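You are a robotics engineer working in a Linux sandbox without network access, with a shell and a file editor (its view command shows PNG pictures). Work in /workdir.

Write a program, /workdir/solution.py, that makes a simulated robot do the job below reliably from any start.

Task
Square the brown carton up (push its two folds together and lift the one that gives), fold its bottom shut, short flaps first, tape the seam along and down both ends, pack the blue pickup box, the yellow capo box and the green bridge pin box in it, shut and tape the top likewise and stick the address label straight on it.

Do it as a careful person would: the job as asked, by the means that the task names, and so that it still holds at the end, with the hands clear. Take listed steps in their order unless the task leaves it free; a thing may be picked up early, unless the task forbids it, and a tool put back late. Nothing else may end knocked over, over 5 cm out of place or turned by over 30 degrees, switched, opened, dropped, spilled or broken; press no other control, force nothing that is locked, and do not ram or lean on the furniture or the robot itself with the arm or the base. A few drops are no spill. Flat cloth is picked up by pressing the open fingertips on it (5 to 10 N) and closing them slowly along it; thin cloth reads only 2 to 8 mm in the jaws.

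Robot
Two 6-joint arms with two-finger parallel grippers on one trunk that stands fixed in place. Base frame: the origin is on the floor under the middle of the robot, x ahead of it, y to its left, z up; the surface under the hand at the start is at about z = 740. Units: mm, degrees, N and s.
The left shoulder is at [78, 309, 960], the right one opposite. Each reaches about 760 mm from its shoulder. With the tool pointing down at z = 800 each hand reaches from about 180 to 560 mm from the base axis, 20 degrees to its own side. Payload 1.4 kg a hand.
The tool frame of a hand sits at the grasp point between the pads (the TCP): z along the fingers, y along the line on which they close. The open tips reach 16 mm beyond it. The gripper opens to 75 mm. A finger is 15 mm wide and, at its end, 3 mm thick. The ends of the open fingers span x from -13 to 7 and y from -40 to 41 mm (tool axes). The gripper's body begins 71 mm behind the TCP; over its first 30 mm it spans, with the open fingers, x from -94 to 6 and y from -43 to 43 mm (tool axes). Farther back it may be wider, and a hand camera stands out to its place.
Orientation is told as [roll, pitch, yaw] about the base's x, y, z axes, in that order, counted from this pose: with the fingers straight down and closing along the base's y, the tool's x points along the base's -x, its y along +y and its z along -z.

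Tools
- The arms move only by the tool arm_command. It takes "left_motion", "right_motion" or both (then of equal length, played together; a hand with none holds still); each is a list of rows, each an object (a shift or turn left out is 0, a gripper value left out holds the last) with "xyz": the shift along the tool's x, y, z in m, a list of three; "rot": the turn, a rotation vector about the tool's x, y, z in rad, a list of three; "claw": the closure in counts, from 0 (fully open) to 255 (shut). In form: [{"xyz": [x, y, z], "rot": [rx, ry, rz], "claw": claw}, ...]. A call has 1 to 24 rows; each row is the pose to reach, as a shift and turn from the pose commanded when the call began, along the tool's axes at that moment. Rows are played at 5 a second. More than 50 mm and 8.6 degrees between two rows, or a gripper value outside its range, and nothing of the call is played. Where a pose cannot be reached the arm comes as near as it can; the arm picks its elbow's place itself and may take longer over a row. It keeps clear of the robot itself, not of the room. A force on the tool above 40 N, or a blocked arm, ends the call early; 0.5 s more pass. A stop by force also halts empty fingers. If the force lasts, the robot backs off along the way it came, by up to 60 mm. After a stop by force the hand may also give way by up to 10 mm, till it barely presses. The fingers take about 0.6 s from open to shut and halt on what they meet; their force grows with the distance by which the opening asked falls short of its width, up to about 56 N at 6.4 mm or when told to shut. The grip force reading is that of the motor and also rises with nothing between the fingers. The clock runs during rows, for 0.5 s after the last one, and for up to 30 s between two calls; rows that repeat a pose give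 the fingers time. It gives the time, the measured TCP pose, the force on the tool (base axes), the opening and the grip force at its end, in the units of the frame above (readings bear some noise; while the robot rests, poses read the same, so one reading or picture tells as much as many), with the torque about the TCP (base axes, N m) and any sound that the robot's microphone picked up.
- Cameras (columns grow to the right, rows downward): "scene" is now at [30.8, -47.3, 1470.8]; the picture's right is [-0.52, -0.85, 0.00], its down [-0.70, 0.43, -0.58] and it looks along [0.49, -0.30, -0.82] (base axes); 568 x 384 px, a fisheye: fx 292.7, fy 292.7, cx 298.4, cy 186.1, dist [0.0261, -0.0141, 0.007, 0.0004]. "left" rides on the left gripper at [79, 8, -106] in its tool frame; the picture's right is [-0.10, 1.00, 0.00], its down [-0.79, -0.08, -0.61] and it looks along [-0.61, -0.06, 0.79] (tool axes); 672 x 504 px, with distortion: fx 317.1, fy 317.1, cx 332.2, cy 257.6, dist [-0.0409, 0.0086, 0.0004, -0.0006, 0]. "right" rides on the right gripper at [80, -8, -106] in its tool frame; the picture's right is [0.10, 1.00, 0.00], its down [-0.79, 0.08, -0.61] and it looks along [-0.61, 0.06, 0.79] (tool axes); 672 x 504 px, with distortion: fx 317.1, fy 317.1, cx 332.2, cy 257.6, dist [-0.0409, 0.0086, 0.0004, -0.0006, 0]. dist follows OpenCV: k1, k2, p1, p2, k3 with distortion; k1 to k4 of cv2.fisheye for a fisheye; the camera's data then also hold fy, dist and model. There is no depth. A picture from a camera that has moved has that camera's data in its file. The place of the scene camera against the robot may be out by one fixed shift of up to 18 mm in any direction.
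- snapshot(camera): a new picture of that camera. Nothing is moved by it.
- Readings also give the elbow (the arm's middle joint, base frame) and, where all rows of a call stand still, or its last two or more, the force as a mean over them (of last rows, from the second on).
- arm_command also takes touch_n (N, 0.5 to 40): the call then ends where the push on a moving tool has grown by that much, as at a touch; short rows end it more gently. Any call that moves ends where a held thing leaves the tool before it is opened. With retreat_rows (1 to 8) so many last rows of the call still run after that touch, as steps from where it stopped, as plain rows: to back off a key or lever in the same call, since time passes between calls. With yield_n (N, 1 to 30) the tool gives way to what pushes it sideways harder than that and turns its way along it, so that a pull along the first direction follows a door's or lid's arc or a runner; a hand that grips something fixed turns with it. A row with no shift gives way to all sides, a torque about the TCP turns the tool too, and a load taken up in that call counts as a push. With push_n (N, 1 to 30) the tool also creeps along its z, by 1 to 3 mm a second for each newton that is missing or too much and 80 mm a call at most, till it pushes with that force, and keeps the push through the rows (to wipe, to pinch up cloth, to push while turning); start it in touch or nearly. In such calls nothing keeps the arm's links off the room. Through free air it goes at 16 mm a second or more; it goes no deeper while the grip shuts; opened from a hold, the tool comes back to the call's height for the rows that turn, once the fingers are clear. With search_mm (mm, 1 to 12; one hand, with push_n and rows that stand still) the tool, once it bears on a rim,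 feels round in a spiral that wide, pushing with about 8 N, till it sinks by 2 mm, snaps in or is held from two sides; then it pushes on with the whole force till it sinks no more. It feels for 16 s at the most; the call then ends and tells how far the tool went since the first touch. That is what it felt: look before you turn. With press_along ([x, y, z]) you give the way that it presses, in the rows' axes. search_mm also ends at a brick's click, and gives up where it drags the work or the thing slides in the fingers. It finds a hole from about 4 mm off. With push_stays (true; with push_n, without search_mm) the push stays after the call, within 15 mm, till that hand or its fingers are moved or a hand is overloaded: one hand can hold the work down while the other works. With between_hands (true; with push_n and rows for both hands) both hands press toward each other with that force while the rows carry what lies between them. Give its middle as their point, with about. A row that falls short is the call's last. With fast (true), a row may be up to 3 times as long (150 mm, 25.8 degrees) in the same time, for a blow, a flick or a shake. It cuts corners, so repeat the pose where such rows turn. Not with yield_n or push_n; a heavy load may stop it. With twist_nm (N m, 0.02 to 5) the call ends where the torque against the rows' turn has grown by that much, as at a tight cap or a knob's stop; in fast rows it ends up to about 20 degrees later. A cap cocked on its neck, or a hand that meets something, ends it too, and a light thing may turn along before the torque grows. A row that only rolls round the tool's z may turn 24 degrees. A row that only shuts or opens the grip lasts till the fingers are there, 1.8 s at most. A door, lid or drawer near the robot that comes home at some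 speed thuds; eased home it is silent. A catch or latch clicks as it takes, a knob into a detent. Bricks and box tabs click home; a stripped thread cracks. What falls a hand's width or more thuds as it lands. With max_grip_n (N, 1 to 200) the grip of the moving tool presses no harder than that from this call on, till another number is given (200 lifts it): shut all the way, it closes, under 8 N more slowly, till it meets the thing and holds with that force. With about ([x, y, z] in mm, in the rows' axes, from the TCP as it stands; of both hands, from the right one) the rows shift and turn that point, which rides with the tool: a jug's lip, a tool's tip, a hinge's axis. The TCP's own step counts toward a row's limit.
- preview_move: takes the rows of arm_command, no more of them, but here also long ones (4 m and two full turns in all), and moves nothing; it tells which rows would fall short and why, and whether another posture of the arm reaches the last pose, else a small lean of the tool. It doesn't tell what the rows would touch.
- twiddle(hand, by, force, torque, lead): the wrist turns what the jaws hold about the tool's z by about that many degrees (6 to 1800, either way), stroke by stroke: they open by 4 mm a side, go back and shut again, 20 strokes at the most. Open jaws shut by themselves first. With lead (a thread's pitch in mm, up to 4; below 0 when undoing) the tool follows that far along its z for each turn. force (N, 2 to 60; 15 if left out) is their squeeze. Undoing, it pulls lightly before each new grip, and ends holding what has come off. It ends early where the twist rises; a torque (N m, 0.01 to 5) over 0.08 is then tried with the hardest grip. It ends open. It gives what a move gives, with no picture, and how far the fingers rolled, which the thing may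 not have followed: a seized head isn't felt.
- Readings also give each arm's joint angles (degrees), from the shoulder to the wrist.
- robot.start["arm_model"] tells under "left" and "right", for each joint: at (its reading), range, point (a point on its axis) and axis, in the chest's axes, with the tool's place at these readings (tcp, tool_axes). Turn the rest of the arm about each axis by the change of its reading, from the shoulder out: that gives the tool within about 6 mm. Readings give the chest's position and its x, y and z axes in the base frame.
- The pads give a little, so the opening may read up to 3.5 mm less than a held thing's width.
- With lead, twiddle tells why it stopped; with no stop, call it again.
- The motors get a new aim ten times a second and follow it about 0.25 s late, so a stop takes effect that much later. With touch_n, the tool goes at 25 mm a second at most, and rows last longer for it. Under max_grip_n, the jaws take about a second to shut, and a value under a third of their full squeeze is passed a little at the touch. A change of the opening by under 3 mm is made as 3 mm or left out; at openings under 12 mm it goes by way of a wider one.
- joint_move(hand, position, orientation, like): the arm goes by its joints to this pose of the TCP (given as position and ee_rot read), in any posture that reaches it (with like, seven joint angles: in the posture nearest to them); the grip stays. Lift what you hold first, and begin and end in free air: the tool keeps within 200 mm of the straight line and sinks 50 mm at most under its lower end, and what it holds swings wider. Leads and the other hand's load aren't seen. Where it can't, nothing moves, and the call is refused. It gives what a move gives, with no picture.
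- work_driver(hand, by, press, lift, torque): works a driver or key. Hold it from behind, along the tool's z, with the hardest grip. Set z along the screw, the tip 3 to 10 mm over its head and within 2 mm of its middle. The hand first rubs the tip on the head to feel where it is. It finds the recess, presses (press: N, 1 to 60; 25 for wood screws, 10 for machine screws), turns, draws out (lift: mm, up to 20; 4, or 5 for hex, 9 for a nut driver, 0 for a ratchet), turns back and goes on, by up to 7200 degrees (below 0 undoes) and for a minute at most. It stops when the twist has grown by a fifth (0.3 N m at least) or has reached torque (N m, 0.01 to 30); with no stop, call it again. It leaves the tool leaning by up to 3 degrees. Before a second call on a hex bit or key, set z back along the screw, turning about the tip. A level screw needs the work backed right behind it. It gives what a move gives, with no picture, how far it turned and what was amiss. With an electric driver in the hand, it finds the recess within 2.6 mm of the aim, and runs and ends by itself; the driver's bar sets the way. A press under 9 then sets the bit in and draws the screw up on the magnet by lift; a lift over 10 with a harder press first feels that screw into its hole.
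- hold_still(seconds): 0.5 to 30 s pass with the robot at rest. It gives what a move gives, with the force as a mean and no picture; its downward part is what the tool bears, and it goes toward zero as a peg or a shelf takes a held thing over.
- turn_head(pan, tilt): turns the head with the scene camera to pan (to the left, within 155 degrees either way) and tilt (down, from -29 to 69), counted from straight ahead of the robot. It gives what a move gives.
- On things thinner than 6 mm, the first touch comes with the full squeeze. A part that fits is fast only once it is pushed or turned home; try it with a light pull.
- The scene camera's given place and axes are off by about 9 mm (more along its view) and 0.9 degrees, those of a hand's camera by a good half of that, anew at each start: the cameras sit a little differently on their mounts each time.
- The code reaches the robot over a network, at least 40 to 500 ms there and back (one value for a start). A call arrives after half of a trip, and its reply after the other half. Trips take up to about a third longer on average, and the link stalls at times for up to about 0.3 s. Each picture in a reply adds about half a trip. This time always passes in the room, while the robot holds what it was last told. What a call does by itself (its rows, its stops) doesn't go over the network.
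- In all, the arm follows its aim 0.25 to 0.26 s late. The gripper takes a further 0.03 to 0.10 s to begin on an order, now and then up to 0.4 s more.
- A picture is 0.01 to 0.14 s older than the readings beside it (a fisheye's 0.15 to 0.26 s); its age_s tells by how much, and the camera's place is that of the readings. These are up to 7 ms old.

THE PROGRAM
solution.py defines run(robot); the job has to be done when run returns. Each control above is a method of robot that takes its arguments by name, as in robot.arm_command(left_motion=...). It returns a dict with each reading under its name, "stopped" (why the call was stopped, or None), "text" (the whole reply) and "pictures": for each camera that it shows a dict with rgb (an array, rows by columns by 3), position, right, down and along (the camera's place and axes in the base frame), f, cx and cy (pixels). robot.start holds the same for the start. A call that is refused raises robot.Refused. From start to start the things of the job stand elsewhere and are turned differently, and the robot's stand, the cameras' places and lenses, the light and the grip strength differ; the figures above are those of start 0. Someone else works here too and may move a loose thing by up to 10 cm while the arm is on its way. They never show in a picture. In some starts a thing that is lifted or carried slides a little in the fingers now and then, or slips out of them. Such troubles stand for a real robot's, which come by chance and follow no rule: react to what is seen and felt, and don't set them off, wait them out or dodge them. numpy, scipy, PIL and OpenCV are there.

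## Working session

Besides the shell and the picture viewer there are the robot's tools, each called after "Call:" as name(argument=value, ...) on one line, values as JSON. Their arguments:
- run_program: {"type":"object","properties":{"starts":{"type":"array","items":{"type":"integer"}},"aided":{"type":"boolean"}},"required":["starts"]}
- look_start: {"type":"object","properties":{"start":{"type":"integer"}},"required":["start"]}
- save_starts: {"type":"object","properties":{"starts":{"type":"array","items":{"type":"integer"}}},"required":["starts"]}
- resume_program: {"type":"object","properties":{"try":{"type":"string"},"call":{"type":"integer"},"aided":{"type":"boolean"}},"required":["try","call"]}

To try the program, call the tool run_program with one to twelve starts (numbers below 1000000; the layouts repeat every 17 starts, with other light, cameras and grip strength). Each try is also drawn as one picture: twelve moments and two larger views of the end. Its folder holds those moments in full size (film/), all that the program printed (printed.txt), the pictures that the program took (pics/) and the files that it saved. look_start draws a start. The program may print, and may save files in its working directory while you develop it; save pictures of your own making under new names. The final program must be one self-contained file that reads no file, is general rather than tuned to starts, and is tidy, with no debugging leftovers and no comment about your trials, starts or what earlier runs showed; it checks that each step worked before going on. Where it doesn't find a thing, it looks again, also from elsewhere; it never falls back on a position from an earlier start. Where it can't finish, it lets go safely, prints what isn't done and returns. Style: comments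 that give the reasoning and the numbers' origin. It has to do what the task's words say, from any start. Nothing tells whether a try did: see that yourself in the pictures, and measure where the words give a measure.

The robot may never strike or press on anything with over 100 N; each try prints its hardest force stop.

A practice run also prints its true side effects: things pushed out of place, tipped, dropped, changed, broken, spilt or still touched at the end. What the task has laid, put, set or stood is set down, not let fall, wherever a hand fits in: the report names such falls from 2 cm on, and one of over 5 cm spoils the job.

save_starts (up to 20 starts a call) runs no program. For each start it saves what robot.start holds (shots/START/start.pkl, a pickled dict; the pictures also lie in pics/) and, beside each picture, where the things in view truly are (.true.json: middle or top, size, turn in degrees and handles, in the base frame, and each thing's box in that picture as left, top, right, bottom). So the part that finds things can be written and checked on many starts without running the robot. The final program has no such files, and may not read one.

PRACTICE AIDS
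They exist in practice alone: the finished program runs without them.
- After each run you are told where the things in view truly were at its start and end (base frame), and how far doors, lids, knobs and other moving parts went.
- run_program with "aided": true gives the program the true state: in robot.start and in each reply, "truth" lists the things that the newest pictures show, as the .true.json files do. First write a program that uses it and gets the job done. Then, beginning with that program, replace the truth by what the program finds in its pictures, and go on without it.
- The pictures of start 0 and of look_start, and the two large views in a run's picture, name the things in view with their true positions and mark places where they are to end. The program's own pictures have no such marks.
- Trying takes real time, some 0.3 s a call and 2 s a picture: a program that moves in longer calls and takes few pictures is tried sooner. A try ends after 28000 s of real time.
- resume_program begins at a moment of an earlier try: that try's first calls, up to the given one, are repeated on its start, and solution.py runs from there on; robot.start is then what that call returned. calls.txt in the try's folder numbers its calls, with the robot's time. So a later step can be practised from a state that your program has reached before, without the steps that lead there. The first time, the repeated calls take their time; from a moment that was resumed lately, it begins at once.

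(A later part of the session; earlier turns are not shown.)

Call:
run_program(starts=[197,198,199,200,201,202,203,206], aided=false)

```text
start 197: the program ran to its end; ended at 612 s after 198 calls; force stops 1, the hardest at 40 N; side effects: none; picture: runs/131_start197/film.png
truly, at the start (base frame, mm): brown carton middle [533.0, -158.0, 742.0], turned -113.0 degrees; blue pickup box middle [406.0, 75.0, 758.0], turned -62.0 degrees; brown carton inside top [492.0, -140.0, 818.0], turned -113.0 degrees; yellow capo box middle [536.0, 53.0, 754.0], turned 124.0 degrees; green bridge pin box middle [639.0, 43.0, 753.0], turned 71.0 degrees; address label middle [728.0, 29.0, 815.0], turned -95.0 degrees; knurled brass nut middle [406.0, 300.0, 756.0], turned -90.0 degrees; brown carton back bottom flap middle [393.0, -261.0, 751.0], turned to 0.0 degrees (shut 90.0, open 0.0); chrome dome knob middle [460.0, 310.0, 749.0], turned -90.0 degrees; knurled brass nut middle [406.0, 250.0, 756.0], turned -90.0 degrees; nut rail middle [406.0, 250.0, 747.0], turned -90.0 degrees; brown carton front bottom flap middle [451.0, -123.0, 742.0], turned to 0.0 degrees (shut 90.0, open 0.0); chrome dome knob middle [460.0, 250.0, 749.0], turned -90.0 degrees; new potentiometer middle [513.0, 317.0, 758.0], turned -90.0 degrees; brown carton left bottom flap middle [469.0, -92.0, 748.0], turned to 0.0 degrees (shut 90.0, open 0.0); knurled brass nut middle [406.0, 200.0, 756.0], turned -90.0 degrees
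truly, at the end (base frame, mm): brown carton middle [530.0, -79.0, 762.0], turned -116.0 degrees; blue pickup box middle [405.0, 76.0, 758.0], turned -62.0 degrees; brown carton inside top [484.0, -72.0, 838.0], turned -116.0 degrees; yellow capo box middle [534.0, 56.0, 754.0], turned 124.0 degrees; green bridge pin box middle [639.0, 43.0, 753.0], turned 71.0 degrees; address label middle [728.0, 29.0, 815.0], turned -95.0 degrees; brown carton back bottom flap middle [392.0, -161.0, 834.0], turned to 0.1 degrees (shut 90.0, open 0.0); brown carton back wall middle [472.0, -199.0, 834.0], turned to 142.1 degrees (shut 90.0, open 0.0); brown carton right bottom flap middle [377.0, -200.0, 776.0], turned to -0.0 degrees (shut 90.0, open 0.0); brown carton right wall middle [453.0, -237.0, 776.0], turned to 37.9 degrees (shut 90.0, open 0.0); brown carton left bottom flap middle [472.0, -4.0, 821.0], turned to -0.8 degrees (shut 90.0, open 0.0); knurled brass nut middle [406.0, 200.0, 756.0], turned -90.0 degrees; brown carton back top flap middle [551.0, -238.0, 834.0], turned to -0.0 degrees (shut 90.0, open 0.0); knurled brass nut middle [406.0, 250.0, 756.0], turned -90.0 degrees; brown carton right top flap middle [530.0, -274.0, 776.0], turned to 0.0 degrees (shut 90.0, open 0.0); nut rail middle [406.0, 250.0, 747.0], turned -90.0 degrees
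truly, parts that move: brown carton back bottom flap turns from 90 (shut) to 0 (open) degrees: 0 at the start, 0 to 0.1 on the way, 0.1 at the end; brown carton front bottom flap turns from 90 (shut) to 0 (open) degrees: 0 at the start, 0 to 1 on the way, 1 at the end; brown carton left bottom flap turns from 90 (shut) to 0 (open) degrees: 0 at the start, -0.8 to 2.1 on the way, -0.8 at the end; brown carton left wall turns from 90 (shut) to 0 (open) degrees: 2 at the start, 2 to 95.8 on the way, 37.9 at the end; brown carton right bottom flap turns from 90 (shut) to 0 (open) degrees: -0 at the start, -0 to -0 on the way, -0 at the end; brown carton back wall turns from 90 (shut) to 0 (open) degrees: 178 at the start, 84.2 to 178 on the way, 142.1 at the end; brown carton back top flap turns from 90 (shut) to 0 (open) degrees: 0 at the start, 0 to 0 on the way, -0 at the end; brown carton right wall turns from 90 (shut) to 0 (open) degrees: 2 at the start, 2 to 95.8 on the way, 37.9 at the end
stopped in row 9 (left hand): the force on the tool passed its limit at 40 N (the readings are from after the stop); the commanded pose is now the measured one; letting go and looking again
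the carton and the yellow capo box can't be seen; letting go and looking again
the carton and the yellow capo box can't be seen; letting go and looking again
the carton and the yellow capo box can't be seen; letting go and looking again
the carton and the yellow capo box can't be seen; letting go and looking again
The robot could not get its hands free. Not done: square the carton up, fold its bottom shut and tape it; pack the blue pickup box; pack the yellow capo box; pack the green bridge pin box; shut and tape the top; stick the label on.

start 198: the program ran to its end; ended at 1716 s after 912 calls; force stops 0; side effects: none; picture: runs/131_start198/film.png
truly, at the start (base frame, mm): brown carton middle [386.0, -157.0, 742.0], turned -86.0 degrees; blue pickup box middle [261.0, 81.0, 758.0], turned 111.0 degrees; brown carton inside top [342.0, -160.0, 818.0], turned -86.0 degrees; yellow capo box middle [411.0, 72.0, 754.0], turned 136.0 degrees; green bridge pin box middle [453.0, 190.0, 753.0], turned 128.0 degrees; address label middle [584.0, 97.0, 815.0], turned -85.0 degrees; brown carton front bottom flap middle [298.0, -163.0, 742.0], turned to 0.0 degrees (shut 90.0, open 0.0); brown carton left wall middle [384.0, -122.0, 748.0], turned to 2.0 degrees (shut 90.0, open 0.0); brown carton left bottom flap middle [299.0, -128.0, 748.0], turned to 0.0 degrees (shut 90.0, open 0.0); brown carton back wall middle [396.0, -307.0, 751.0], turned to 178.0 degrees (shut 90.0, open 0.0); brown carton back bottom flap middle [307.0, -313.0, 751.0], turned to 0.0 degrees (shut 90.0, open 0.0); brown carton left top flap middle [469.0, -117.0, 748.0], turned to 0.0 degrees (shut 90.0, open 0.0); brown carton front top flap middle [475.0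, -152.0, 742.0], turned to 0.0 degrees (shut 90.0, open 0.0); new potentiometer middle [363.0, 281.0, 758.0], turned -90.0 degrees; brown carton back top flap middle [485.0, -301.0, 751.0], turned to 0.0 degrees (shut 90.0, open 0.0); chrome dome knob middle [310.0, 290.0, 749.0], turned -90.0 degrees
truly, at the end (base frame, mm): brown carton middle [483.0, -160.0, 792.0], turned -54.0 degrees; address label middle [422.0, -211.0, 845.0], turned -144.0 degrees; brown carton back top flap middle [394.0, -233.0, 843.0], turned to 90.1 degrees (shut 90.0, open 0.0); brown carton back wall middle [363.0, -256.0, 792.0], turned to 92.5 degrees (shut 90.0, open 0.0); brown carton right top flap middle [466.0, -268.0, 839.0], turned to 89.9 degrees (shut 90.0, open 0.0); brown carton left top flap middle [381.0, -148.0, 838.0], turned to 92.4 degrees (shut 90.0, open 0.0); brown carton front top flap middle [453.0, -183.0, 843.0], turned to 90.2 degrees (shut 90.0, open 0.0); brown carton right wall middle [490.0, -298.0, 792.0], turned to 87.5 degrees (shut 90.0, open 0.0); brown carton back bottom flap middle [394.0, -233.0, 742.0], turned to 90.0 degrees (shut 90.0, open 0.0); brown carton left wall middle [357.0, -118.0, 792.0], turned to 87.5 degrees (shut 90.0, open 0.0); red tape gun middle [419.0, -527.0, 769.0], turned 2.0 degrees; knurled brass nut middle [256.0, 300.0, 756.0], turned -90.0 degrees; chrome dome knob middle [310.0, 290.0, 749.0], turned -90.0 degrees; new potentiometer middle [363.0, 281.0, 758.0], turned -90.0 degrees; cream coil cover middle [422.0, 280.0, 749.0], turned -90.0 degrees; knurled brass nut middle [256.0, 350.0, 756.0], turned -90.0 degrees
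truly, parts that move: brown carton front bottom flap turns from 90 (shut) to 0 (open) degrees: 0 at the start, -2.7 to 90.3 on the way, 89.9 at the end; brown carton left wall turns from 90 (shut) to 0 (open) degrees: 2 at the start, 2 to 135 on the way, 87.5 at the end; brown carton left bottom flap turns from 90 (shut) to 0 (open) degrees: 0 at the start, 0 to 167.8 on the way, 89.7 at the end; brown carton back wall turns from 90 (shut) to 0 (open) degrees: 178 at the start, 45 to 178 on the way, 92.5 at the end; brown carton back bottom flap turns from 90 (shut) to 0 (open) degrees: 0 at the start, -14 to 90.3 on the way, 90 at the end; brown carton left top flap turns from 90 (shut) to 0 (open) degrees: 0 at the start, -1.5 to 166.4 on the way, 92.4 at the end; brown carton front top flap turns from 90 (shut) to 0 (open) degrees: 0 at the start, -10.1 to 90.4 on the way, 90.2 at the end; brown carton back top flap turns from 90 (shut) to 0 (open) degrees: 0 at the start, 0 to 90.4 on the way, 90.1 at the end
the blue pickup box is not where it was; letting go and looking again
The carton is packed, taped and labelled.

start 199: the program ran to its end; ended at 1845 s after 1044 calls; force stops 0; side effects: none; picture: runs/131_start199/film.png
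truly, at the start (base frame, mm): brown carton middle [431.0, -73.0, 742.0], turned -81.0 degrees; blue pickup box middle [359.0, 181.0, 758.0], turned -84.0 degrees; brown carton inside top [387.0, -80.0, 818.0], turned -81.0 degrees; yellow capo box middle [439.0, 126.0, 754.0], turned -92.0 degrees; green bridge pin box middle [531.0, 121.0, 753.0], turned 115.0 degrees; address label middle [653.0, 152.0, 815.0], turned -55.0 degrees; brown carton left bottom flap middle [341.0, -52.0, 748.0], turned to 0.0 degrees (shut 90.0, open 0.0); brown carton front bottom flap middle [343.0, -88.0, 742.0], turned to 0.0 degrees (shut 90.0, open 0.0); knurled brass nut middle [356.0, 450.0, 756.0], turned -90.0 degrees; chrome dome knob middle [410.0, 460.0, 749.0], turned -90.0 degrees; brown carton left wall middle [425.0, -38.0, 748.0], turned to 2.0 degrees (shut 90.0, open 0.0); knurled brass nut middle [356.0, 400.0, 756.0], turned -90.0 degrees; brown carton back bottom flap middle [367.0, -235.0, 751.0], turned to 0.0 degrees (shut 90.0, open 0.0); nut rail middle [356.0, 400.0, 747.0], turned -90.0 degrees; new potentiometer middle [463.0, 467.0, 758.0], turned -90.0 degrees; chrome dome knob middle [410.0, 400.0, 749.0], turned -90.0 degrees
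truly, at the end (base frame, mm): brown carton middle [488.0, -176.0, 792.0], turned -55.0 degrees; address label middle [427.0, -230.0, 845.0], turned -146.0 degrees; brown carton back top flap middle [397.0, -247.0, 843.0], turned to 90.1 degrees (shut 90.0, open 0.0); brown carton back wall middle [366.0, -269.0, 792.0], turned to 92.6 degrees (shut 90.0, open 0.0); brown carton right top flap middle [468.0, -284.0, 839.0], turned to 90.6 degrees (shut 90.0, open 0.0); brown carton left top flap middle [386.0, -161.0, 838.0], turned to 92.0 degrees (shut 90.0, open 0.0); brown carton front top flap middle [456.0, -198.0, 843.0], turned to 90.1 degrees (shut 90.0, open 0.0); brown carton right wall middle [491.0, -314.0, 792.0], turned to 87.4 degrees (shut 90.0, open 0.0); brown carton left wall middle [363.0, -131.0, 792.0], turned to 87.4 degrees (shut 90.0, open 0.0); red tape gun middle [509.0, -444.0, 769.0], turned 19.0 degrees; knurled brass nut middle [356.0, 350.0, 756.0], turned -90.0 degrees; bass side tuner middle [381.0, -650.0, 766.0], turned -90.0 degrees; chrome dome knob middle [410.0, 340.0, 749.0], turned -90.0 degrees; new potentiometer middle [463.0, 331.0, 758.0], turned -90.0 degrees; treble side tuner middle [455.0, -650.0, 766.0], turned -90.0 degrees; knurled brass nut middle [356.0, 400.0, 756.0], turned -90.0 degrees
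truly, parts that move: brown carton left bottom flap turns from 90 (shut) to 0 (open) degrees: 0 at the start, -1.9 to 166.2 on the way, 89.7 at the end; brown carton front bottom flap turns from 90 (shut) to 0 (open) degrees: 0 at the start, -1.9 to 90.3 on the way, 89.9 at the end; brown carton left wall turns from 90 (shut) to 0 (open) degrees: 2 at the start, 2 to 135 on the way, 87.4 at the end; brown carton back bottom flap turns from 90 (shut) to 0 (open) degrees: 0 at the start, -14.9 to 90.3 on the way, 90 at the end; brown carton left top flap turns from 90 (shut) to 0 (open) degrees: 0 at the start, 0 to 166.4 on the way, 92 at the end; brown carton front top flap turns from 90 (shut) to 0 (open) degrees: 0 at the start, -9.7 to 90.2 on the way, 90.1 at the end; brown carton back wall turns from 90 (shut) to 0 (open) degrees: 178 at the start, 45 to 178 on the way, 92.6 at the end; brown carton back top flap turns from 90 (shut) to 0 (open) degrees: 0 at the start, -0.4 to 90.4 on the way, 90.1 at the end
stopped in row 4 (left hand): the held thing left the tool; the commanded pose is now the measured one; letting go and looking again
The carton is packed, taped and labelled.

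start 200: the program ran to its end; ended at 1787 s after 957 calls; force stops 0; side effects: none; picture: runs/131_start200/film.png
truly, at the start (base frame, mm): brown carton middle [409.0, -154.0, 742.0], turned -91.0 degrees; blue pickup box middle [358.0, 119.0, 758.0], turned 36.0 degrees; brown carton inside top [365.0, -153.0, 818.0], turned -91.0 degrees; yellow capo box middle [583.0, -3.0, 754.0], turned -87.0 degrees; green bridge pin box middle [501.0, 22.0, 753.0], turned -139.0 degrees; address label middle [693.0, 100.0, 815.0], turned -56.0 degrees; brown carton left bottom flap middle [325.0, -117.0, 748.0], turned to 0.0 degrees (shut 90.0, open 0.0); brown carton front bottom flap middle [320.0, -152.0, 742.0], turned to 0.0 degrees (shut 90.0, open 0.0); brown carton left wall middle [410.0, -119.0, 748.0], turned to 2.0 degrees (shut 90.0, open 0.0); brown carton back bottom flap middle [317.0, -302.0, 751.0], turned to 0.0 degrees (shut 90.0, open 0.0); brown carton back wall middle [406.0, -304.0, 751.0], turned to 178.0 degrees (shut 90.0, open 0.0); brown carton left top flap middle [495.0, -121.0, 748.0], turned to 0.0 degrees (shut 90.0, open 0.0); brown carton front top flap middle [498.0, -156.0, 742.0], turned to 0.0 degrees (shut 90.0, open 0.0); brown carton back top flap middle [495.0, -306.0, 751.0], turned to 0.0 degrees (shut 90.0, open 0.0); knurled brass nut middle [356.0, 300.0, 756.0], turned -90.0 degrees; chrome dome knob middle [410.0, 290.0, 749.0], turned -90.0 degrees
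truly, at the end (base frame, mm): brown carton middle [488.0, -171.0, 792.0], turned -55.0 degrees; address label middle [427.0, -221.0, 845.0], turned -147.0 degrees; brown carton back top flap middle [397.0, -243.0, 843.0], turned to 90.1 degrees (shut 90.0, open 0.0); brown carton back wall middle [366.0, -264.0, 792.0], turned to 92.6 degrees (shut 90.0, open 0.0); brown carton right top flap middle [468.0, -279.0, 839.0], turned to 89.9 degrees (shut 90.0, open 0.0); brown carton left top flap middle [386.0, -156.0, 838.0], turned to 92.3 degrees (shut 90.0, open 0.0); brown carton front top flap middle [457.0, -193.0, 843.0], turned to 90.0 degrees (shut 90.0, open 0.0); brown carton right wall middle [491.0, -310.0, 792.0], turned to 87.4 degrees (shut 90.0, open 0.0); brown carton left wall middle [363.0, -126.0, 792.0], turned to 87.4 degrees (shut 90.0, open 0.0); knurled brass nut middle [356.0, 300.0, 756.0], turned -90.0 degrees; chrome dome knob middle [410.0, 290.0, 749.0], turned -90.0 degrees; red tape gun middle [485.0, -541.0, 769.0], turned 7.0 degrees; knurled brass nut middle [356.0, 350.0, 756.0], turned -90.0 degrees; new potentiometer middle [463.0, 281.0, 758.0], turned -90.0 degrees; nut rail middle [356.0, 350.0, 747.0], turned -90.0 degrees; chrome dome knob middle [410.0, 350.0, 749.0], turned -90.0 degrees
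truly, parts that move: brown carton left bottom flap turns from 90 (shut) to 0 (open) degrees: 0 at the start, 0 to 166.4 on the way, 89.7 at the end; brown carton front bottom flap turns from 90 (shut) to 0 (open) degrees: 0 at the start, -3.6 to 90.3 on the way, 89.9 at the end; brown carton left wall turns from 90 (shut) to 0 (open) degrees: 2 at the start, 2 to 135 on the way, 87.4 at the end; brown carton back bottom flap turns from 90 (shut) to 0 (open) degrees: 0 at the start, -14.1 to 90.3 on the way, 90 at the end; brown carton back wall turns from 90 (shut) to 0 (open) degrees: 178 at the start, 45 to 178 on the way, 92.6 at the end; brown carton left top flap turns from 90 (shut) to 0 (open) degrees: 0 at the start, 0 to 166.4 on the way, 92.3 at the end; brown carton front top flap turns from 90 (shut) to 0 (open) degrees: 0 at the start, -10.3 to 90.2 on the way, 90 at the end; brown carton back top flap turns from 90 (shut) to 0 (open) degrees: 0 at the start, -0.1 to 90.4 on the way, 90.1 at the end
The carton is packed, taped and labelled.

start 201: the program ran to its end; ended at 3168 s after 1481 calls; force stops 0; side effects: none; picture: runs/131_start201/film.png
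truly, at the start (base frame, mm): blue pickup box middle [295.0, 3.0, 758.0], turned -89.0 degrees; brown carton inside top [316.0, -184.0, 818.0], turned -90.0 degrees; yellow capo box middle [406.0, 24.0, 754.0], turned 98.0 degrees; green bridge pin box middle [549.0, 9.0, 753.0], turned 3.0 degrees; address label middle [658.0, 91.0, 815.0], turned -104.0 degrees; knurled brass nut middle [306.0, 350.0, 756.0], turned -90.0 degrees; chrome dome knob middle [360.0, 360.0, 749.0], turned -90.0 degrees; knurled brass nut middle [306.0, 300.0, 756.0], turned -90.0 degrees; nut rail middle [306.0, 300.0, 747.0], turned -90.0 degrees; new potentiometer middle [413.0, 367.0, 758.0], turned -90.0 degrees; chrome dome knob middle [360.0, 300.0, 749.0], turned -90.0 degrees; knurled brass nut middle [306.0, 250.0, 756.0], turned -90.0 degrees; new potentiometer middle [413.0, 299.0, 758.0], turned -90.0 degrees; chrome dome knob middle [360.0, 240.0, 749.0], turned -90.0 degrees; bare single coil middle [472.0, 345.0, 749.0], turned -90.0 degrees; brown carton back bottom flap middle [272.0, -334.0, 751.0], turned to 0.0 degrees (shut 90.0, open 0.0)
truly, at the end (base frame, mm): brown carton middle [487.0, -171.0, 792.0], turned -53.0 degrees; address label middle [426.0, -215.0, 845.0], turned -143.0 degrees; brown carton back top flap middle [391.0, -235.0, 843.0], turned to 90.2 degrees (shut 90.0, open 0.0); brown carton back wall middle [361.0, -258.0, 792.0], turned to 88.1 degrees (shut 90.0, open 0.0); brown carton right top flap middle [469.0, -273.0, 837.0], turned to 92.9 degrees (shut 90.0, open 0.0); brown carton left top flap middle [379.0, -156.0, 836.0], turned to 95.2 degrees (shut 90.0, open 0.0); brown carton front top flap middle [456.0, -193.0,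 843.0], turned to 90.2 degrees (shut 90.0, open 0.0); brown carton right wall middle [490.0, -304.0, 792.0], turned to 91.9 degrees (shut 90.0, open 0.0); brown carton back bottom flap middle [391.0, -235.0, 742.0], turned to 90.0 degrees (shut 90.0, open 0.0); brown carton left wall middle [357.0, -125.0, 792.0], turned to 91.9 degrees (shut 90.0, open 0.0); knurled brass nut middle [306.0, 250.0, 756.0], turned -90.0 degrees; chrome dome knob middle [360.0, 240.0, 749.0], turned -90.0 degrees; knurled brass nut middle [306.0, 300.0, 756.0], turned -90.0 degrees; new potentiometer middle [413.0, 231.0, 758.0], turned -90.0 degrees; nut rail middle [306.0, 300.0, 747.0], turned -90.0 degrees; chrome dome knob middle [360.0, 300.0, 749.0], turned -90.0 degrees
truly, parts that move: brown carton back bottom flap turns from 90 (shut) to 0 (open) degrees: 0 at the start, -13.6 to 90.4 on the way, 90 at the end; brown carton back wall turns from 90 (shut) to 0 (open) degrees: 178 at the start, 45 to 178 on the way, 88.1 at the end; brown carton left wall turns from 90 (shut) to 0 (open) degrees: 2 at the start, 2 to 135 on the way, 91.9 at the end; brown carton left bottom flap turns from 90 (shut) to 0 (open) degrees: 0 at the start, 0 to 164.5 on the way, 89.7 at the end; brown carton left top flap turns from 90 (shut) to 0 (open) degrees: 0 at the start, 0 to 164.4 on the way, 95.2 at the end; brown carton front bottom flap turns from 90 (shut) to 0 (open) degrees: 0 at the start, -2.9 to 90.4 on the way, 89.9 at the end; brown carton front top flap turns from 90 (shut) to 0 (open) degrees: 0 at the start, -10.3 to 90.4 on the way, 90.2 at the end; brown carton back top flap turns from 90 (shut) to 0 (open) degrees: 0 at the start, -0.1 to 90.5 on the way, 90.2 at the end
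stopped in row 1 (right hand): the held thing left the tool; the commanded pose is now the measured one; letting go and looking again
The carton is packed, taped and labelled.

start 202: the program ran to its end; ended at 1696 s after 1003 calls; force stops 0; side effects: none; picture: runs/131_start202/film.png
truly, at the start (base frame, mm): brown carton middle [468.0, -122.0, 742.0], turned -87.0 degrees; blue pickup box middle [350.0, 36.0, 758.0], turned -111.0 degrees; brown carton inside top [424.0, -124.0, 818.0], turned -87.0 degrees; yellow capo box middle [468.0, 64.0, 754.0], turned 122.0 degrees; green bridge pin box middle [558.0, 87.0, 753.0], turned -106.0 degrees; address label middle [715.0, 46.0, 815.0], turned -61.0 degrees; knurled brass nut middle [356.0, 250.0, 756.0], turned -90.0 degrees; brown carton left bottom flap middle [382.0, -91.0, 748.0], turned to 0.0 degrees (shut 90.0, open 0.0); brown carton front bottom flap middle [379.0, -126.0, 742.0], turned to 0.0 degrees (shut 90.0, open 0.0); chrome dome knob middle [410.0, 240.0, 749.0], turned -90.0 degrees; knurled brass nut middle [356.0, 300.0, 756.0], turned -90.0 degrees; brown carton back bottom flap middle [386.0, -276.0, 751.0], turned to 0.0 degrees (shut 90.0, open 0.0); nut rail middle [356.0, 300.0, 747.0], turned -90.0 degrees; new potentiometer middle [463.0, 231.0, 758.0], turned -90.0 degrees; brown carton left wall middle [466.0, -87.0, 748.0], turned to 2.0 degrees (shut 90.0, open 0.0); chrome dome knob middle [410.0, 300.0, 749.0], turned -90.0 degrees
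truly, at the end (base frame, mm): brown carton middle [500.0, -166.0, 792.0], turned -53.0 degrees; address label middle [439.0, -212.0, 845.0], turned -144.0 degrees; brown carton back top flap middle [406.0, -233.0, 843.0], turned to 90.2 degrees (shut 90.0, open 0.0); brown carton back wall middle [376.0, -256.0, 792.0], turned to 89.2 degrees (shut 90.0, open 0.0); brown carton right top flap middle [482.0, -270.0, 838.0], turned to 91.4 degrees (shut 90.0, open 0.0); brown carton left top flap middle [394.0, -152.0, 838.0], turned to 91.7 degrees (shut 90.0, open 0.0); brown carton front top flap middle [470.0, -189.0, 843.0], turned to 90.3 degrees (shut 90.0, open 0.0); brown carton right wall middle [505.0, -301.0, 792.0], turned to 90.8 degrees (shut 90.0, open 0.0); brown carton back bottom flap middle [406.0, -233.0, 742.0], turned to 90.0 degrees (shut 90.0, open 0.0); knurled brass nut middle [356.0, 250.0, 756.0], turned -90.0 degrees; brown carton left wall middle [371.0, -121.0, 792.0], turned to 90.8 degrees (shut 90.0, open 0.0); chrome dome knob middle [410.0, 240.0, 749.0], turned -90.0 degrees; knurled brass nut middle [356.0, 300.0, 756.0], turned -90.0 degrees; nut rail middle [356.0, 300.0, 747.0], turned -90.0 degrees; new potentiometer middle [463.0, 231.0, 758.0], turned -90.0 degrees; chrome dome knob middle [410.0, 300.0, 749.0], turned -90.0 degrees
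truly, parts that move: brown carton left bottom flap turns from 90 (shut) to 0 (open) degrees: 0 at the start, 0 to 164.9 on the way, 89.7 at the end; brown carton front bottom flap turns from 90 (shut) to 0 (open) degrees: 0 at the start, -2.1 to 90.3 on the way, 89.9 at the end; brown carton back bottom flap turns from 90 (shut) to 0 (open) degrees: 0 at the start, -14.3 to 90.3 on the way, 90 at the end; brown carton left wall turns from 90 (shut) to 0 (open) degrees: 2 at the start, 2 to 135 on the way, 90.8 at the end; brown carton left top flap turns from 90 (shut) to 0 (open) degrees: 0 at the start, 0 to 165.8 on the way, 91.7 at the end; brown carton front top flap turns from 90 (shut) to 0 (open) degrees: 0 at the start, -8.8 to 90.4 on the way, 90.3 at the end; brown carton back wall turns from 90 (shut) to 0 (open) degrees: 178 at the start, 45 to 178 on the way, 89.2 at the end; brown carton back top flap turns from 90 (shut) to 0 (open) degrees: 0 at the start, -0.2 to 90.4 on the way, 90.2 at the end
The carton is packed, taped and labelled.

start 203: the program ran to its end; ended at 1693 s after 947 calls; force stops 0; side effects: none; picture: runs/131_start203/film.png
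truly, at the start (base frame, mm): brown carton middle [455.0, -85.0, 742.0], turned -79.0 degrees; blue pickup box middle [288.0, 241.0, 758.0], turned 101.0 degrees; brown carton inside top [411.0, -94.0, 818.0], turned -79.0 degrees; yellow capo box middle [369.0, 109.0, 754.0], turned 133.0 degrees; green bridge pin box middle [414.0, 230.0, 753.0], turned -61.0 degrees; address label middle [660.0, 143.0, 815.0], turned -98.0 degrees; knurled brass nut middle [306.0, 450.0, 756.0], turned -90.0 degrees; chrome dome knob middle [360.0, 460.0, 749.0], turned -90.0 degrees; new potentiometer middle [413.0, 467.0, 758.0], turned -90.0 degrees; knurled brass nut middle [306.0, 400.0, 756.0], turned -90.0 degrees; nut rail middle [306.0, 400.0, 747.0], turned -90.0 degrees; chrome dome knob middle [360.0, 400.0, 749.0], turned -90.0 degrees; brown carton left bottom flap middle [365.0, -67.0, 748.0], turned to 0.0 degrees (shut 90.0, open 0.0); brown carton front bottom flap middle [368.0, -102.0, 742.0], turned to 0.0 degrees (shut 90.0, open 0.0); new potentiometer middle [413.0, 399.0, 758.0], turned -90.0 degrees; knurled brass nut middle [306.0, 350.0, 756.0], turned -90.0 degrees
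truly, at the end (base frame, mm): brown carton middle [514.0, -176.0, 792.0], turned -102.0 degrees; address label middle [441.0, -165.0, 845.0], turned 168.0 degrees; brown carton right top flap middle [422.0, -235.0, 839.0], turned to 89.9 degrees (shut 90.0, open 0.0); brown carton right wall middle [415.0, -272.0, 792.0], turned to 87.4 degrees (shut 90.0, open 0.0); brown carton back top flap middle [400.0, -158.0, 843.0], turned to 90.1 degrees (shut 90.0, open 0.0); brown carton front top flap middle [477.0, -168.0, 843.0], turned to 90.2 degrees (shut 90.0, open 0.0); brown carton back wall middle [363.0, -150.0, 792.0], turned to 92.6 degrees (shut 90.0, open 0.0); red tape gun middle [453.0, -420.0, 769.0], turned 8.0 degrees; brown carton left top flap middle [456.0, -91.0, 838.0], turned to 91.7 degrees (shut 90.0, open 0.0); brown carton left wall middle [462.0, -54.0, 792.0], turned to 87.4 degrees (shut 90.0, open 0.0); knurled brass nut middle [306.0, 350.0, 756.0], turned -90.0 degrees; chrome dome knob middle [360.0, 340.0, 749.0], turned -90.0 degrees; bass side tuner middle [331.0, -650.0, 766.0], turned -90.0 degrees; new potentiometer middle [413.0, 331.0, 758.0], turned -90.0 degrees; treble side tuner middle [405.0, -650.0, 766.0], turned -90.0 degrees; knurled brass nut middle [306.0, 400.0, 756.0], turned -90.0 degrees
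truly, parts that move: brown carton left bottom flap turns from 90 (shut) to 0 (open) degrees: 0 at the start, 0 to 164.9 on the way, 89.7 at the end; brown carton front bottom flap turns from 90 (shut) to 0 (open) degrees: 0 at the start, -2.5 to 90.3 on the way, 90 at the end; brown carton left wall turns from 90 (shut) to 0 (open) degrees: 2 at the start, 2 to 135 on the way, 87.4 at the end; brown carton left top flap turns from 90 (shut) to 0 (open) degrees: 0 at the start, 0 to 166.6 on the way, 91.7 at the end; brown carton front top flap turns from 90 (shut) to 0 (open) degrees: 0 at the start, -11.2 to 90.3 on the way, 90.2 at the end; brown carton back bottom flap turns from 90 (shut) to 0 (open) degrees: 0 at the start, -14.3 to 90.3 on the way, 90 at the end; brown carton back wall turns from 90 (shut) to 0 (open) degrees: 178 at the start, 45 to 178 on the way, 92.6 at the end; brown carton right bottom flap turns from 90 (shut) to 0 (open) degrees: -0 at the start, -0 to 166 on the way, 89.7 at the end
The carton is packed, taped and labelled.

start 206: the program ran to its end; ended at 1721 s after 940 calls; force stops 0; side effects: none; picture: runs/131_start206/film.png
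truly, at the start (base frame, mm): brown carton middle [414.0, -90.0, 742.0], turned -88.0 degrees; blue pickup box middle [367.0, 196.0, 758.0], turned -94.0 degrees; brown carton inside top [370.0, -91.0, 818.0], turned -88.0 degrees; yellow capo box middle [480.0, 97.0, 754.0], turned -87.0 degrees; green bridge pin box middle [575.0, 79.0, 753.0], turned -49.0 degrees; address label middle [700.0, 174.0, 815.0], turned -105.0 degrees; brown carton front bottom flap middle [325.0, -92.0, 742.0], turned to 0.0 degrees (shut 90.0, open 0.0); brown carton left bottom flap middle [328.0, -57.0, 748.0], turned to 0.0 degrees (shut 90.0, open 0.0); brown carton back bottom flap middle [329.0, -242.0, 751.0], turned to 0.0 degrees (shut 90.0, open 0.0); brown carton left wall middle [413.0, -54.0, 748.0], turned to 2.0 degrees (shut 90.0, open 0.0); brown carton back wall middle [418.0, -239.0, 751.0], turned to 178.0 degrees (shut 90.0, open 0.0); brown carton left top flap middle [498.0, -52.0, 748.0], turned to 0.0 degrees (shut 90.0, open 0.0); brown carton front top flap middle [503.0, -87.0, 742.0], turned to 0.0 degrees (shut 90.0, open 0.0); knurled brass nut middle [356.0, 350.0, 756.0], turned -90.0 degrees; brown carton back top flap middle [507.0, -237.0, 751.0], turned to 0.0 degrees (shut 90.0, open 0.0); chrome dome knob middle [410.0, 340.0, 749.0], turned -90.0 degrees
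truly, at the end (base frame, mm): brown carton middle [485.0, -158.0, 792.0], turned -53.0 degrees; address label middle [424.0, -210.0, 845.0], turned -144.0 degrees; brown carton back top flap middle [396.0, -233.0, 843.0], turned to 90.1 degrees (shut 90.0, open 0.0); brown carton back wall middle [366.0, -256.0, 792.0], turned to 92.6 degrees (shut 90.0, open 0.0); brown carton right top flap middle [468.0, -267.0, 839.0], turned to 90.3 degrees (shut 90.0, open 0.0); brown carton left top flap middle [382.0, -147.0, 836.0], turned to 94.7 degrees (shut 90.0, open 0.0); brown carton front top flap middle [454.0, -181.0, 843.0], turned to 90.2 degrees (shut 90.0, open 0.0); brown carton right wall middle [492.0, -297.0, 792.0], turned to 87.4 degrees (shut 90.0, open 0.0); brown carton back bottom flap middle [396.0, -233.0, 742.0], turned to 90.0 degrees (shut 90.0, open 0.0); brown carton left wall middle [358.0, -118.0, 792.0], turned to 87.4 degrees (shut 90.0, open 0.0); red tape gun middle [505.0, -411.0, 769.0], turned -3.0 degrees; knurled brass nut middle [356.0, 350.0, 756.0], turned -90.0 degrees; bass side tuner middle [382.0, -650.0, 766.0], turned -90.0 degrees; chrome dome knob middle [410.0, 340.0, 749.0], turned -90.0 degrees; treble side tuner middle [455.0, -650.0, 766.0], turned -90.0 degrees; knurled brass nut middle [356.0, 400.0, 756.0], turned -90.0 degrees
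truly, parts that move: brown carton front bottom flap turns from 90 (shut) to 0 (open) degrees: 0 at the start, -3.4 to 90.4 on the way, 89.9 at the end; brown carton left bottom flap turns from 90 (shut) to 0 (open) degrees: 0 at the start, 0 to 166.6 on the way, 89.7 at the end; brown carton back bottom flap turns from 90 (shut) to 0 (open) degrees: 0 at the start, -14.6 to 90.3 on the way, 90 at the end; brown carton left wall turns from 90 (shut) to 0 (open) degrees: 2 at the start, 2 to 135 on the way, 87.4 at the end; brown carton back wall turns from 90 (shut) to 0 (open) degrees: 178 at the start, 45 to 178 on the way, 92.6 at the end; brown carton left top flap turns from 90 (shut) to 0 (open) degrees: 0 at the start, 0 to 165.5 on the way, 94.7 at the end; brown carton front top flap turns from 90 (shut) to 0 (open) degrees: 0 at the start, -10.6 to 90.4 on the way, 90.2 at the end; brown carton back top flap turns from 90 (shut) to 0 (open) degrees: 0 at the start, -0.4 to 90.3 on the way, 90.1 at the end
The carton is packed, taped and labelled.
```

```bash
cd /workdir; ls runs/131_start197 runs/131_start197/pics | head -150 | tr '\n' ' '; echo; cat runs/131_start197/calls.txt | cut -c1-200 | sed -n '1,110p'
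```

```text
runs/131_start197: calls.txt film film.png pics printed.txt solution.py  runs/131_start197/pics: 000_left.json 000_left.png 000_right.json 000_right.png 000_scene.json 000_scene.png 004_scene.json 004_scene.png 007_left.json 007_left.png 009_left.json 009_left.png 012_left.json 012_left.png 014_left.json 014_left.png 017_left.json 017_left.png 019_left.json 019_left.png 022_left.json 022_left.png 024_left.json 024_left.png 027_left.json 027_left.png 033_right.json 033_right.png 035_right.json 035_right.png 038_right.json 038_right.png 040_right.json 040_right.png 043_right.json 043_right.png 045_right.json 045_right.png 048_right.json 048_right.png 050_right.json 050_right.png 053_right.json 053_right.png 061_scene.json 061_scene.png 062_left.json 062_left.png 063_right.json 063_right.png 066_scene.json 066_scene.png 067_right.json 067_right.png 082_scene.json 082_scene.png 083_left.json 083_left.png 084_right.json 084_right.png 091_scene.json 091_scene.png 092_left.json 092_left.png 093_right.json 093_right.png 125_scene.json 125_scene.png 126_left.json 126_left.png 127_right.json 127_right.png 129_left.json 129_left.png 133_right.json 133_right.png 137_right.json 137_right.png 140_left.json 140_left.png 144_right.json 144_right.png 147_left.json 147_left.png 155_scene.json 155_scene.png 156_left.json 156_left.png 157_right.json 157_right.png 159_left.json 159_left.png 162_right.json 162_right.png 166_right.json 166_right.png 169_left.json 169_left.png 173_right.json 173_right.png 176_left.json 176_left.png 183_scene.json 183_scene.png 184_left.json 184_left.png 185_right.json 185_right.png 187_left.json 187_left.png 190_right.json 190_right.png 194_right.json 194_right.png 197_left.json 197_left.png 201_right.json 201_right.png 204_left.json 204_left.png 212_scene.json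 212_scene.png 213_left.json 213_left.png 214_right.json 214_right.png 216_left.json 216_left.png 219_right.json 219_right.png 223_right.json 223_right.png 226_left.json 226_left.png 230_right.json 230_right.png 233_left.json 233_left.png 
1 1.3 s turn_head
2 5.6 s arm_command
3 5.8 s snapshot
4 11.4 s arm_command
5 11.6 s snapshot
6 14.4 s arm_command
7 14.6 s snapshot
8 17.0 s arm_command
9 17.2 s snapshot
10 20.0 s arm_command
11 20.2 s snapshot
12 23.6 s arm_command
13 23.8 s snapshot
14 26.8 s arm_command
15 27.0 s snapshot
16 29.4 s arm_command
17 29.6 s snapshot
18 31.6 s arm_command
19 31.8 s snapshot
20 34.8 s arm_command
21 35.0 s snapshot
22 40.3 s arm_command
23 45.8 s arm_command
24 47.1 s arm_command
25 47.3 s snapshot
26 50.1 s arm_command
27 50.3 s snapshot
28 52.7 s arm_command
29 52.9 s snapshot
30 55.5 s arm_command
31 55.7 s snapshot
32 58.1 s arm_command
33 58.3 s snapshot
34 60.7 s arm_command
35 60.9 s snapshot
36 63.7 s arm_command
37 63.9 s snapshot
38 66.1 s arm_command
39 66.3 s snapshot
40 69.5 s arm_command
41 69.7 s snapshot
42 75.2 s arm_command
43 107.1 s arm_command
44 112.9 s arm_command
45 114.2 s arm_command
46 114.4 s snapshot
47 114.7 s snapshot
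48 115.0 s snapshot
49 124.4 s arm_command
50 124.6 s snapshot
51 124.9 s snapshot
52 126.2 s arm_command
53 127.3 s arm_command
54 128.4 s arm_command
55 129.5 s arm_command
56 131.0 s arm_command
57 132.1 s arm_command
58 134.0 s arm_command
59 135.7 s arm_command
60 137.8 s arm_command
61 139.5 s arm_command
62 141.0 s arm_command
63 144.4 s arm_command
64 144.6 s snapshot
65 144.8 s snapshot
66 145.1 s snapshot
67 155.5 s arm_command
68 156.8 s arm_command
69 160.4 s arm_command
70 164.2 s arm_command
71 164.3 s snapshot
72 164.6 s snapshot
73 164.9 s snapshot
74 166.2 s arm_command
75 167.3 s arm_command
76 168.4 s arm_command
77 169.5 s arm_command
78 170.6 s arm_command
79 171.8 s arm_command
80 173.3 s arm_command
81 174.4 s arm_command
82 175.5 s arm_command
83 176.6 s arm_command
84 177.7 s arm_command
85 180.0 s arm_command
86 182.1 s arm_command
87 184.7 s arm_command
88 188.4 s arm_command
89 190.5 s arm_command
90 195.2 s arm_command
91 197.8 s arm_command
92 198.7 s arm_command
93 199.6 s arm_command
94 201.3 s arm_command
95 203.0 s arm_command
96 204.7 s arm_command
97 208.0 s arm_command
98 212.2 s arm_command
99 213.1 s joint_move
100 214.1 s joint_move
101 214.2 s snapshot
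102 214.5 s snapshot
103 214.8 s snapshot
104 219.3 s arm_command
105 219.5 s snapshot
106 224.0 s arm_command
107 226.6 s arm_command
108 226.7 s snapshot
109 229.4 s arm_command
110 247.5 s arm_command
```

View /workdir/runs/131_start197/film.png

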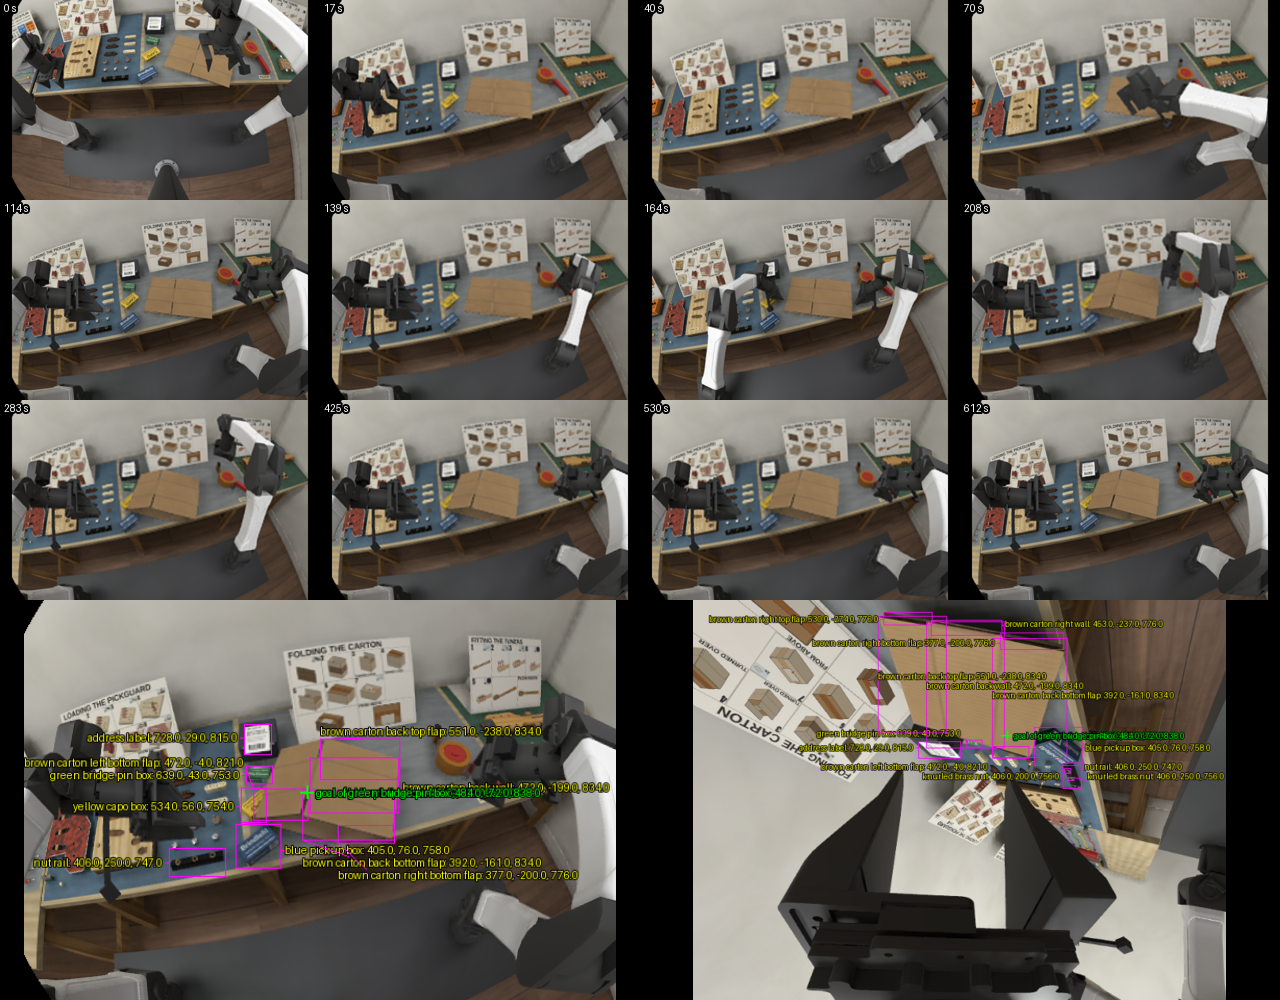

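```bash
cd /workdir; cat src/i_run.py
```

```text
# --------------------------------------------------------------------- the job

MOST_TRIES = 7      # of one step


class Job(Packer):
    """Chooses each step by what it sees, so that one that failed comes up again."""

    def __init__(self, robot):
        super().__init__(robot)
        # By the steps' names: how often each was tried and broken off, and at which places of the carton it is hopeless.
        self.tries, self.failures, self.hopeless = collections.Counter(), collections.Counter(), collections.defaultdict(list)

    def by_try(self, name, *values):
        """The value for this try of a step; the last one holds for all later tries."""
        return values[min(self.tries[name], len(values) - 1)]

    def parking(self, which):
        name, goal = f"move the gun for the {which}", self.gun_spot()
        due = gun_apart(self.gun, goal) > self.by_try(name, 20, 35, 50, 70, 100, np.inf) or self.gun_room(self.gun) < 2 or propped(self.gun)
        yield name, due, lambda: self.shift_gun(goal)

    def clearing(self):
        """The steps that take boxes out of the way: the left hand needs 6 cm beside the carton."""
        there = self.spot(self.carton.folded(90).placed(0, 0, 0, BOTTOM_UP), *FOR_SHORT_FLAPS, without=BOXES)
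        zone = [Block(there.middle * [1, 1, 0] + TABLE * Z, rot_z(yaw_of(there.R)), [LONG + 120, WIDE + 30, 200])]
        for name, box in self.boxes.items():
            yield f"move the {name}", self.tries[f"move the {name}"] < 2 and room_between([box], zone) < 0, lambda: self.relay(name, zone)

    def in_place(self, name, due, step, where, fussy=False, awkward=lambda goal: False):
        """A step. If it is fussy, or hopeless as things stand, the carton is first moved to where that step goes best."""
        placing, self.dead_ends = "place the carton to " + name, self.hopeless[name] if due else []
        if due and self.tries[placing] < 2 * fussy + len(self.dead_ends):
            goal = where(self.carton)
            yield placing, off_place(self.carton, goal) > (15 if self.dead_ends else 35) or awkward(goal), lambda: self.place(goal)
        yield name, due, step

    def closing(self, end):
        """The steps that shut and tape an end: the name of each, whether it is due, and how to do it."""
        carton, which = self.carton, "top" if end > 0 else "bottom"
        angles = {side: carton.flaps[side, end] for side in carton.SIDES}

        def hard_to_tape(goal):
            here, there = (self.taping(place, self.things(["gun"]))[0] for place in (carton, goal))
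            return here < min(0.2, there - 0.2)

        yield from self.parking(which)
        if max(angles["front"], angles["back"]) < 30:
            for arm in (self.right, self.left):
                yield from self.in_place(f"fold the {arm.name} {which} flap", angles[arm.name] < 66, lambda: self.fold_short(arm), self.mid_table)
            for side in ("left", "right"):      # below 80 degrees, a short flap jams the long ones
                name = f"crease the {side} {which} flap"
                yield from self.in_place(name, angles[side] < self.by_try(name, 180, 82, 76), lambda: self.crease(side), self.spot_for_long_flaps)
        for side in (carton.far_side, carton.near_side):
            name = f"fold the {side} {which} flap"
            yield from self.in_place(name, angles[side] < self.by_try(name, 41, 35, 30), lambda: self.fold_long(side), self.spot_for_long_flaps, True)
        yield from self.in_place(f"tape the {which}", True, self.tape, self.spot_for_tape, True, hard_to_tape)

    def steps(self):
        """All steps that are left, in their order."""
        carton, self.dead_ends = self.carton, []

        def turning(roll):
            name = f"turn the carton from {carton.roll} to {roll} degrees"
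            if carton.roll == (roll + 90) % 360 and not (self.taped and (self.tries[name] > 3 or self.hopeless[name])):
                step = functools.partial(self.stand_up, roll, self.by_try(name, 0.3, 0.6, 0.9))
            else:
                step = functools.partial(self.tip_over, roll, self.by_try(name, 0.25, -0.5))
            return self.in_place(name, carton.roll != roll, step, self.mid_table)

        name = "move the carton away from the table's edge"
        brink = carton.square > 45 and carton.middle[0] < self.front + 45
        yield name, brink and self.tries[name] < 4, lambda: self.place(self.mid_table(carton))
        for name, box in self.boxes.items():
            step = f"lay the {name} flat"
            yield step, askew(box) and not carton.holds(box.p) and self.tries[step] < 3, lambda: self.relay(name)
        if not self.taped:
            if carton.roll == LYING:
                yield from self.parking("bottom")
                yield from self.clearing()
                name = "square the carton up"
                yield name, carton.square < self.by_try(name, 74, 74, 55), lambda: self.square_up(self.by_try(name, 0, 0, 1.3, -1.3, 0, 2.5, -2.5))
            yield from turning(BOTTOM_UP)
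            yield from self.closing(-1)
        if 1 not in self.taped:
            yield from turning(UPRIGHT)
            for name in BOXES:
                step = "pack the " + name
                yield from self.in_place(step, name not in self.packed, lambda: self.pack(name, self.tries[step] < 4), self.mid_table)
                if len(self.packed) == 1 and self.tries["make room"] < 3:
                    yield from self.in_place("make room", self.behind_seam(self.contents()[name])[1] > -19, lambda: self.shove(name), self.mid_table)
            yield from self.closing(1)
        yield from self.in_place("stick the label on", not self.stuck, self.stick_label, self.spot_for_tape)
        yield from self.in_place("smooth the label", not self.smoothed, self.smooth_label, self.spot_for_tape)
        if gun_apart(self.gun, self.gun_home) > 25:
            name = "make room for the gun"
            crowded = room_between(carton.blocks(), gun_blocks(self.gun_home)) < 35
            yield name, self.tries[name] < 2 and crowded, lambda: self.place(self.spot(carton, *FOR_SHORT_FLAPS))
            yield "put the gun back", True, lambda: self.shift_gun(self.gun_home)

    def back_off(self, arm):
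        """Moves a hand that is close to something by 5 cm, to where it has most room."""
        other = self.other(arm)
        shape, around = self.shape(arm), self.around(other=(self.shape(other), other.goal))
        ways = [arm.goal.shifted(50 * unit(up * Z - back * arm.goal.R[:, 2] + out * X))
                for up, back, out in ((0.3, 1, 0), (1, 1, 0), (1, 0, 0), (1, 0, 0.6))]
        ways = [way for way in ways if arm.room(way) > 0]
        if ways and around.spare(shape, arm.goal) < 15:
            self.body.move({arm: max(ways, key=lambda way: around.spare(shape, way))}, speed=50)

    def let_go(self):
        """After a step was broken off: slackens the arms, backs them off, and sets down what they carry."""
        body = self.body

        def slacken(arm):
            body.move({arm: arm.pose})
            if arm.load is not None:
                body.grip({arm: 0})
                if arm.width < 12:      # what it held has slipped out
                    arm.load, arm.weight, self.held = None, 0.0, None if arm is self.right else self.held

        def release(arm):
            if arm.load is None:
                body.grip({arm: max(arm.width + 12, 20)}, max_grip_n=200)

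        def withdraw(arm):
            if arm.load is None:
                self.travel({arm: lookout(arm)}, exact=False)

        for step, arm in itertools.product((slacken, release, self.back_off, withdraw), self.out_first()):
            with contextlib.suppress(Trouble, body.robot.Refused):      # the next move may still come off
                step(arm)
        for arm in body.arms:
            if self.held and arm is self.right:
                self.put_gun_down()
            elif arm.load is not None:
                take = self.carried[2]
                self.travel({arm: over(take)})
                self.put(arm, take, over(take).p - take.p)

    def work(self):
        """Does the job. Returns the step that it gave up on, if any."""
        name, shaken = None, 0
        while True:
            try:
                if shaken:
                    self.let_go()
                self.watch(thoroughly=shaken)
                name, step = next(((name, step) for name, due, step in self.steps() if due), (None, None))
                if not name or self.tries[name] >= MOST_TRIES:
                    return name
                self.tries[name] += 1
                DEV.step(self, name)  #dev
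                shaken = 0
                step()
                if self.expected:
                    self.carton, self.expected = self.expected, self.carton
            except (Trouble, self.body.robot.Refused) as trouble:
                print(f"{trouble}; letting go and looking again")
                DEV.note(DEV.n, 'TROUBLE', trouble)  #dev
                self.failures[name] += not shaken
                if isinstance(trouble, Unreachable) or not shaken and self.failures[name] % 3 == 0:
                    self.hopeless[name].append(self.carton)
                shaken += 1
                if shaken > 4:
                    return "get its hands free"

    def undone(self):
        return [stage for stage, done in (("square the carton up, fold its bottom shut and tape it", -1 in self.taped),
                                          *(("pack the " + name, name in self.packed) for name in BOXES),
                                          ("shut and tape the top", 1 in self.taped), ("stick the label on", self.smoothed)) if not done]


def run(robot):
    job = Job(robot)
    try:
        job.survey()
        failed = job.work()
    except (Trouble, robot.Refused) as trouble:
        failed = f"look the station over ({trouble})"
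    if failed:
        print(f"The robot could not {failed}. Not done: {'; '.join(job.undone() or [failed])}.")
    else:
        print("The carton is packed, taped and labelled.")
```

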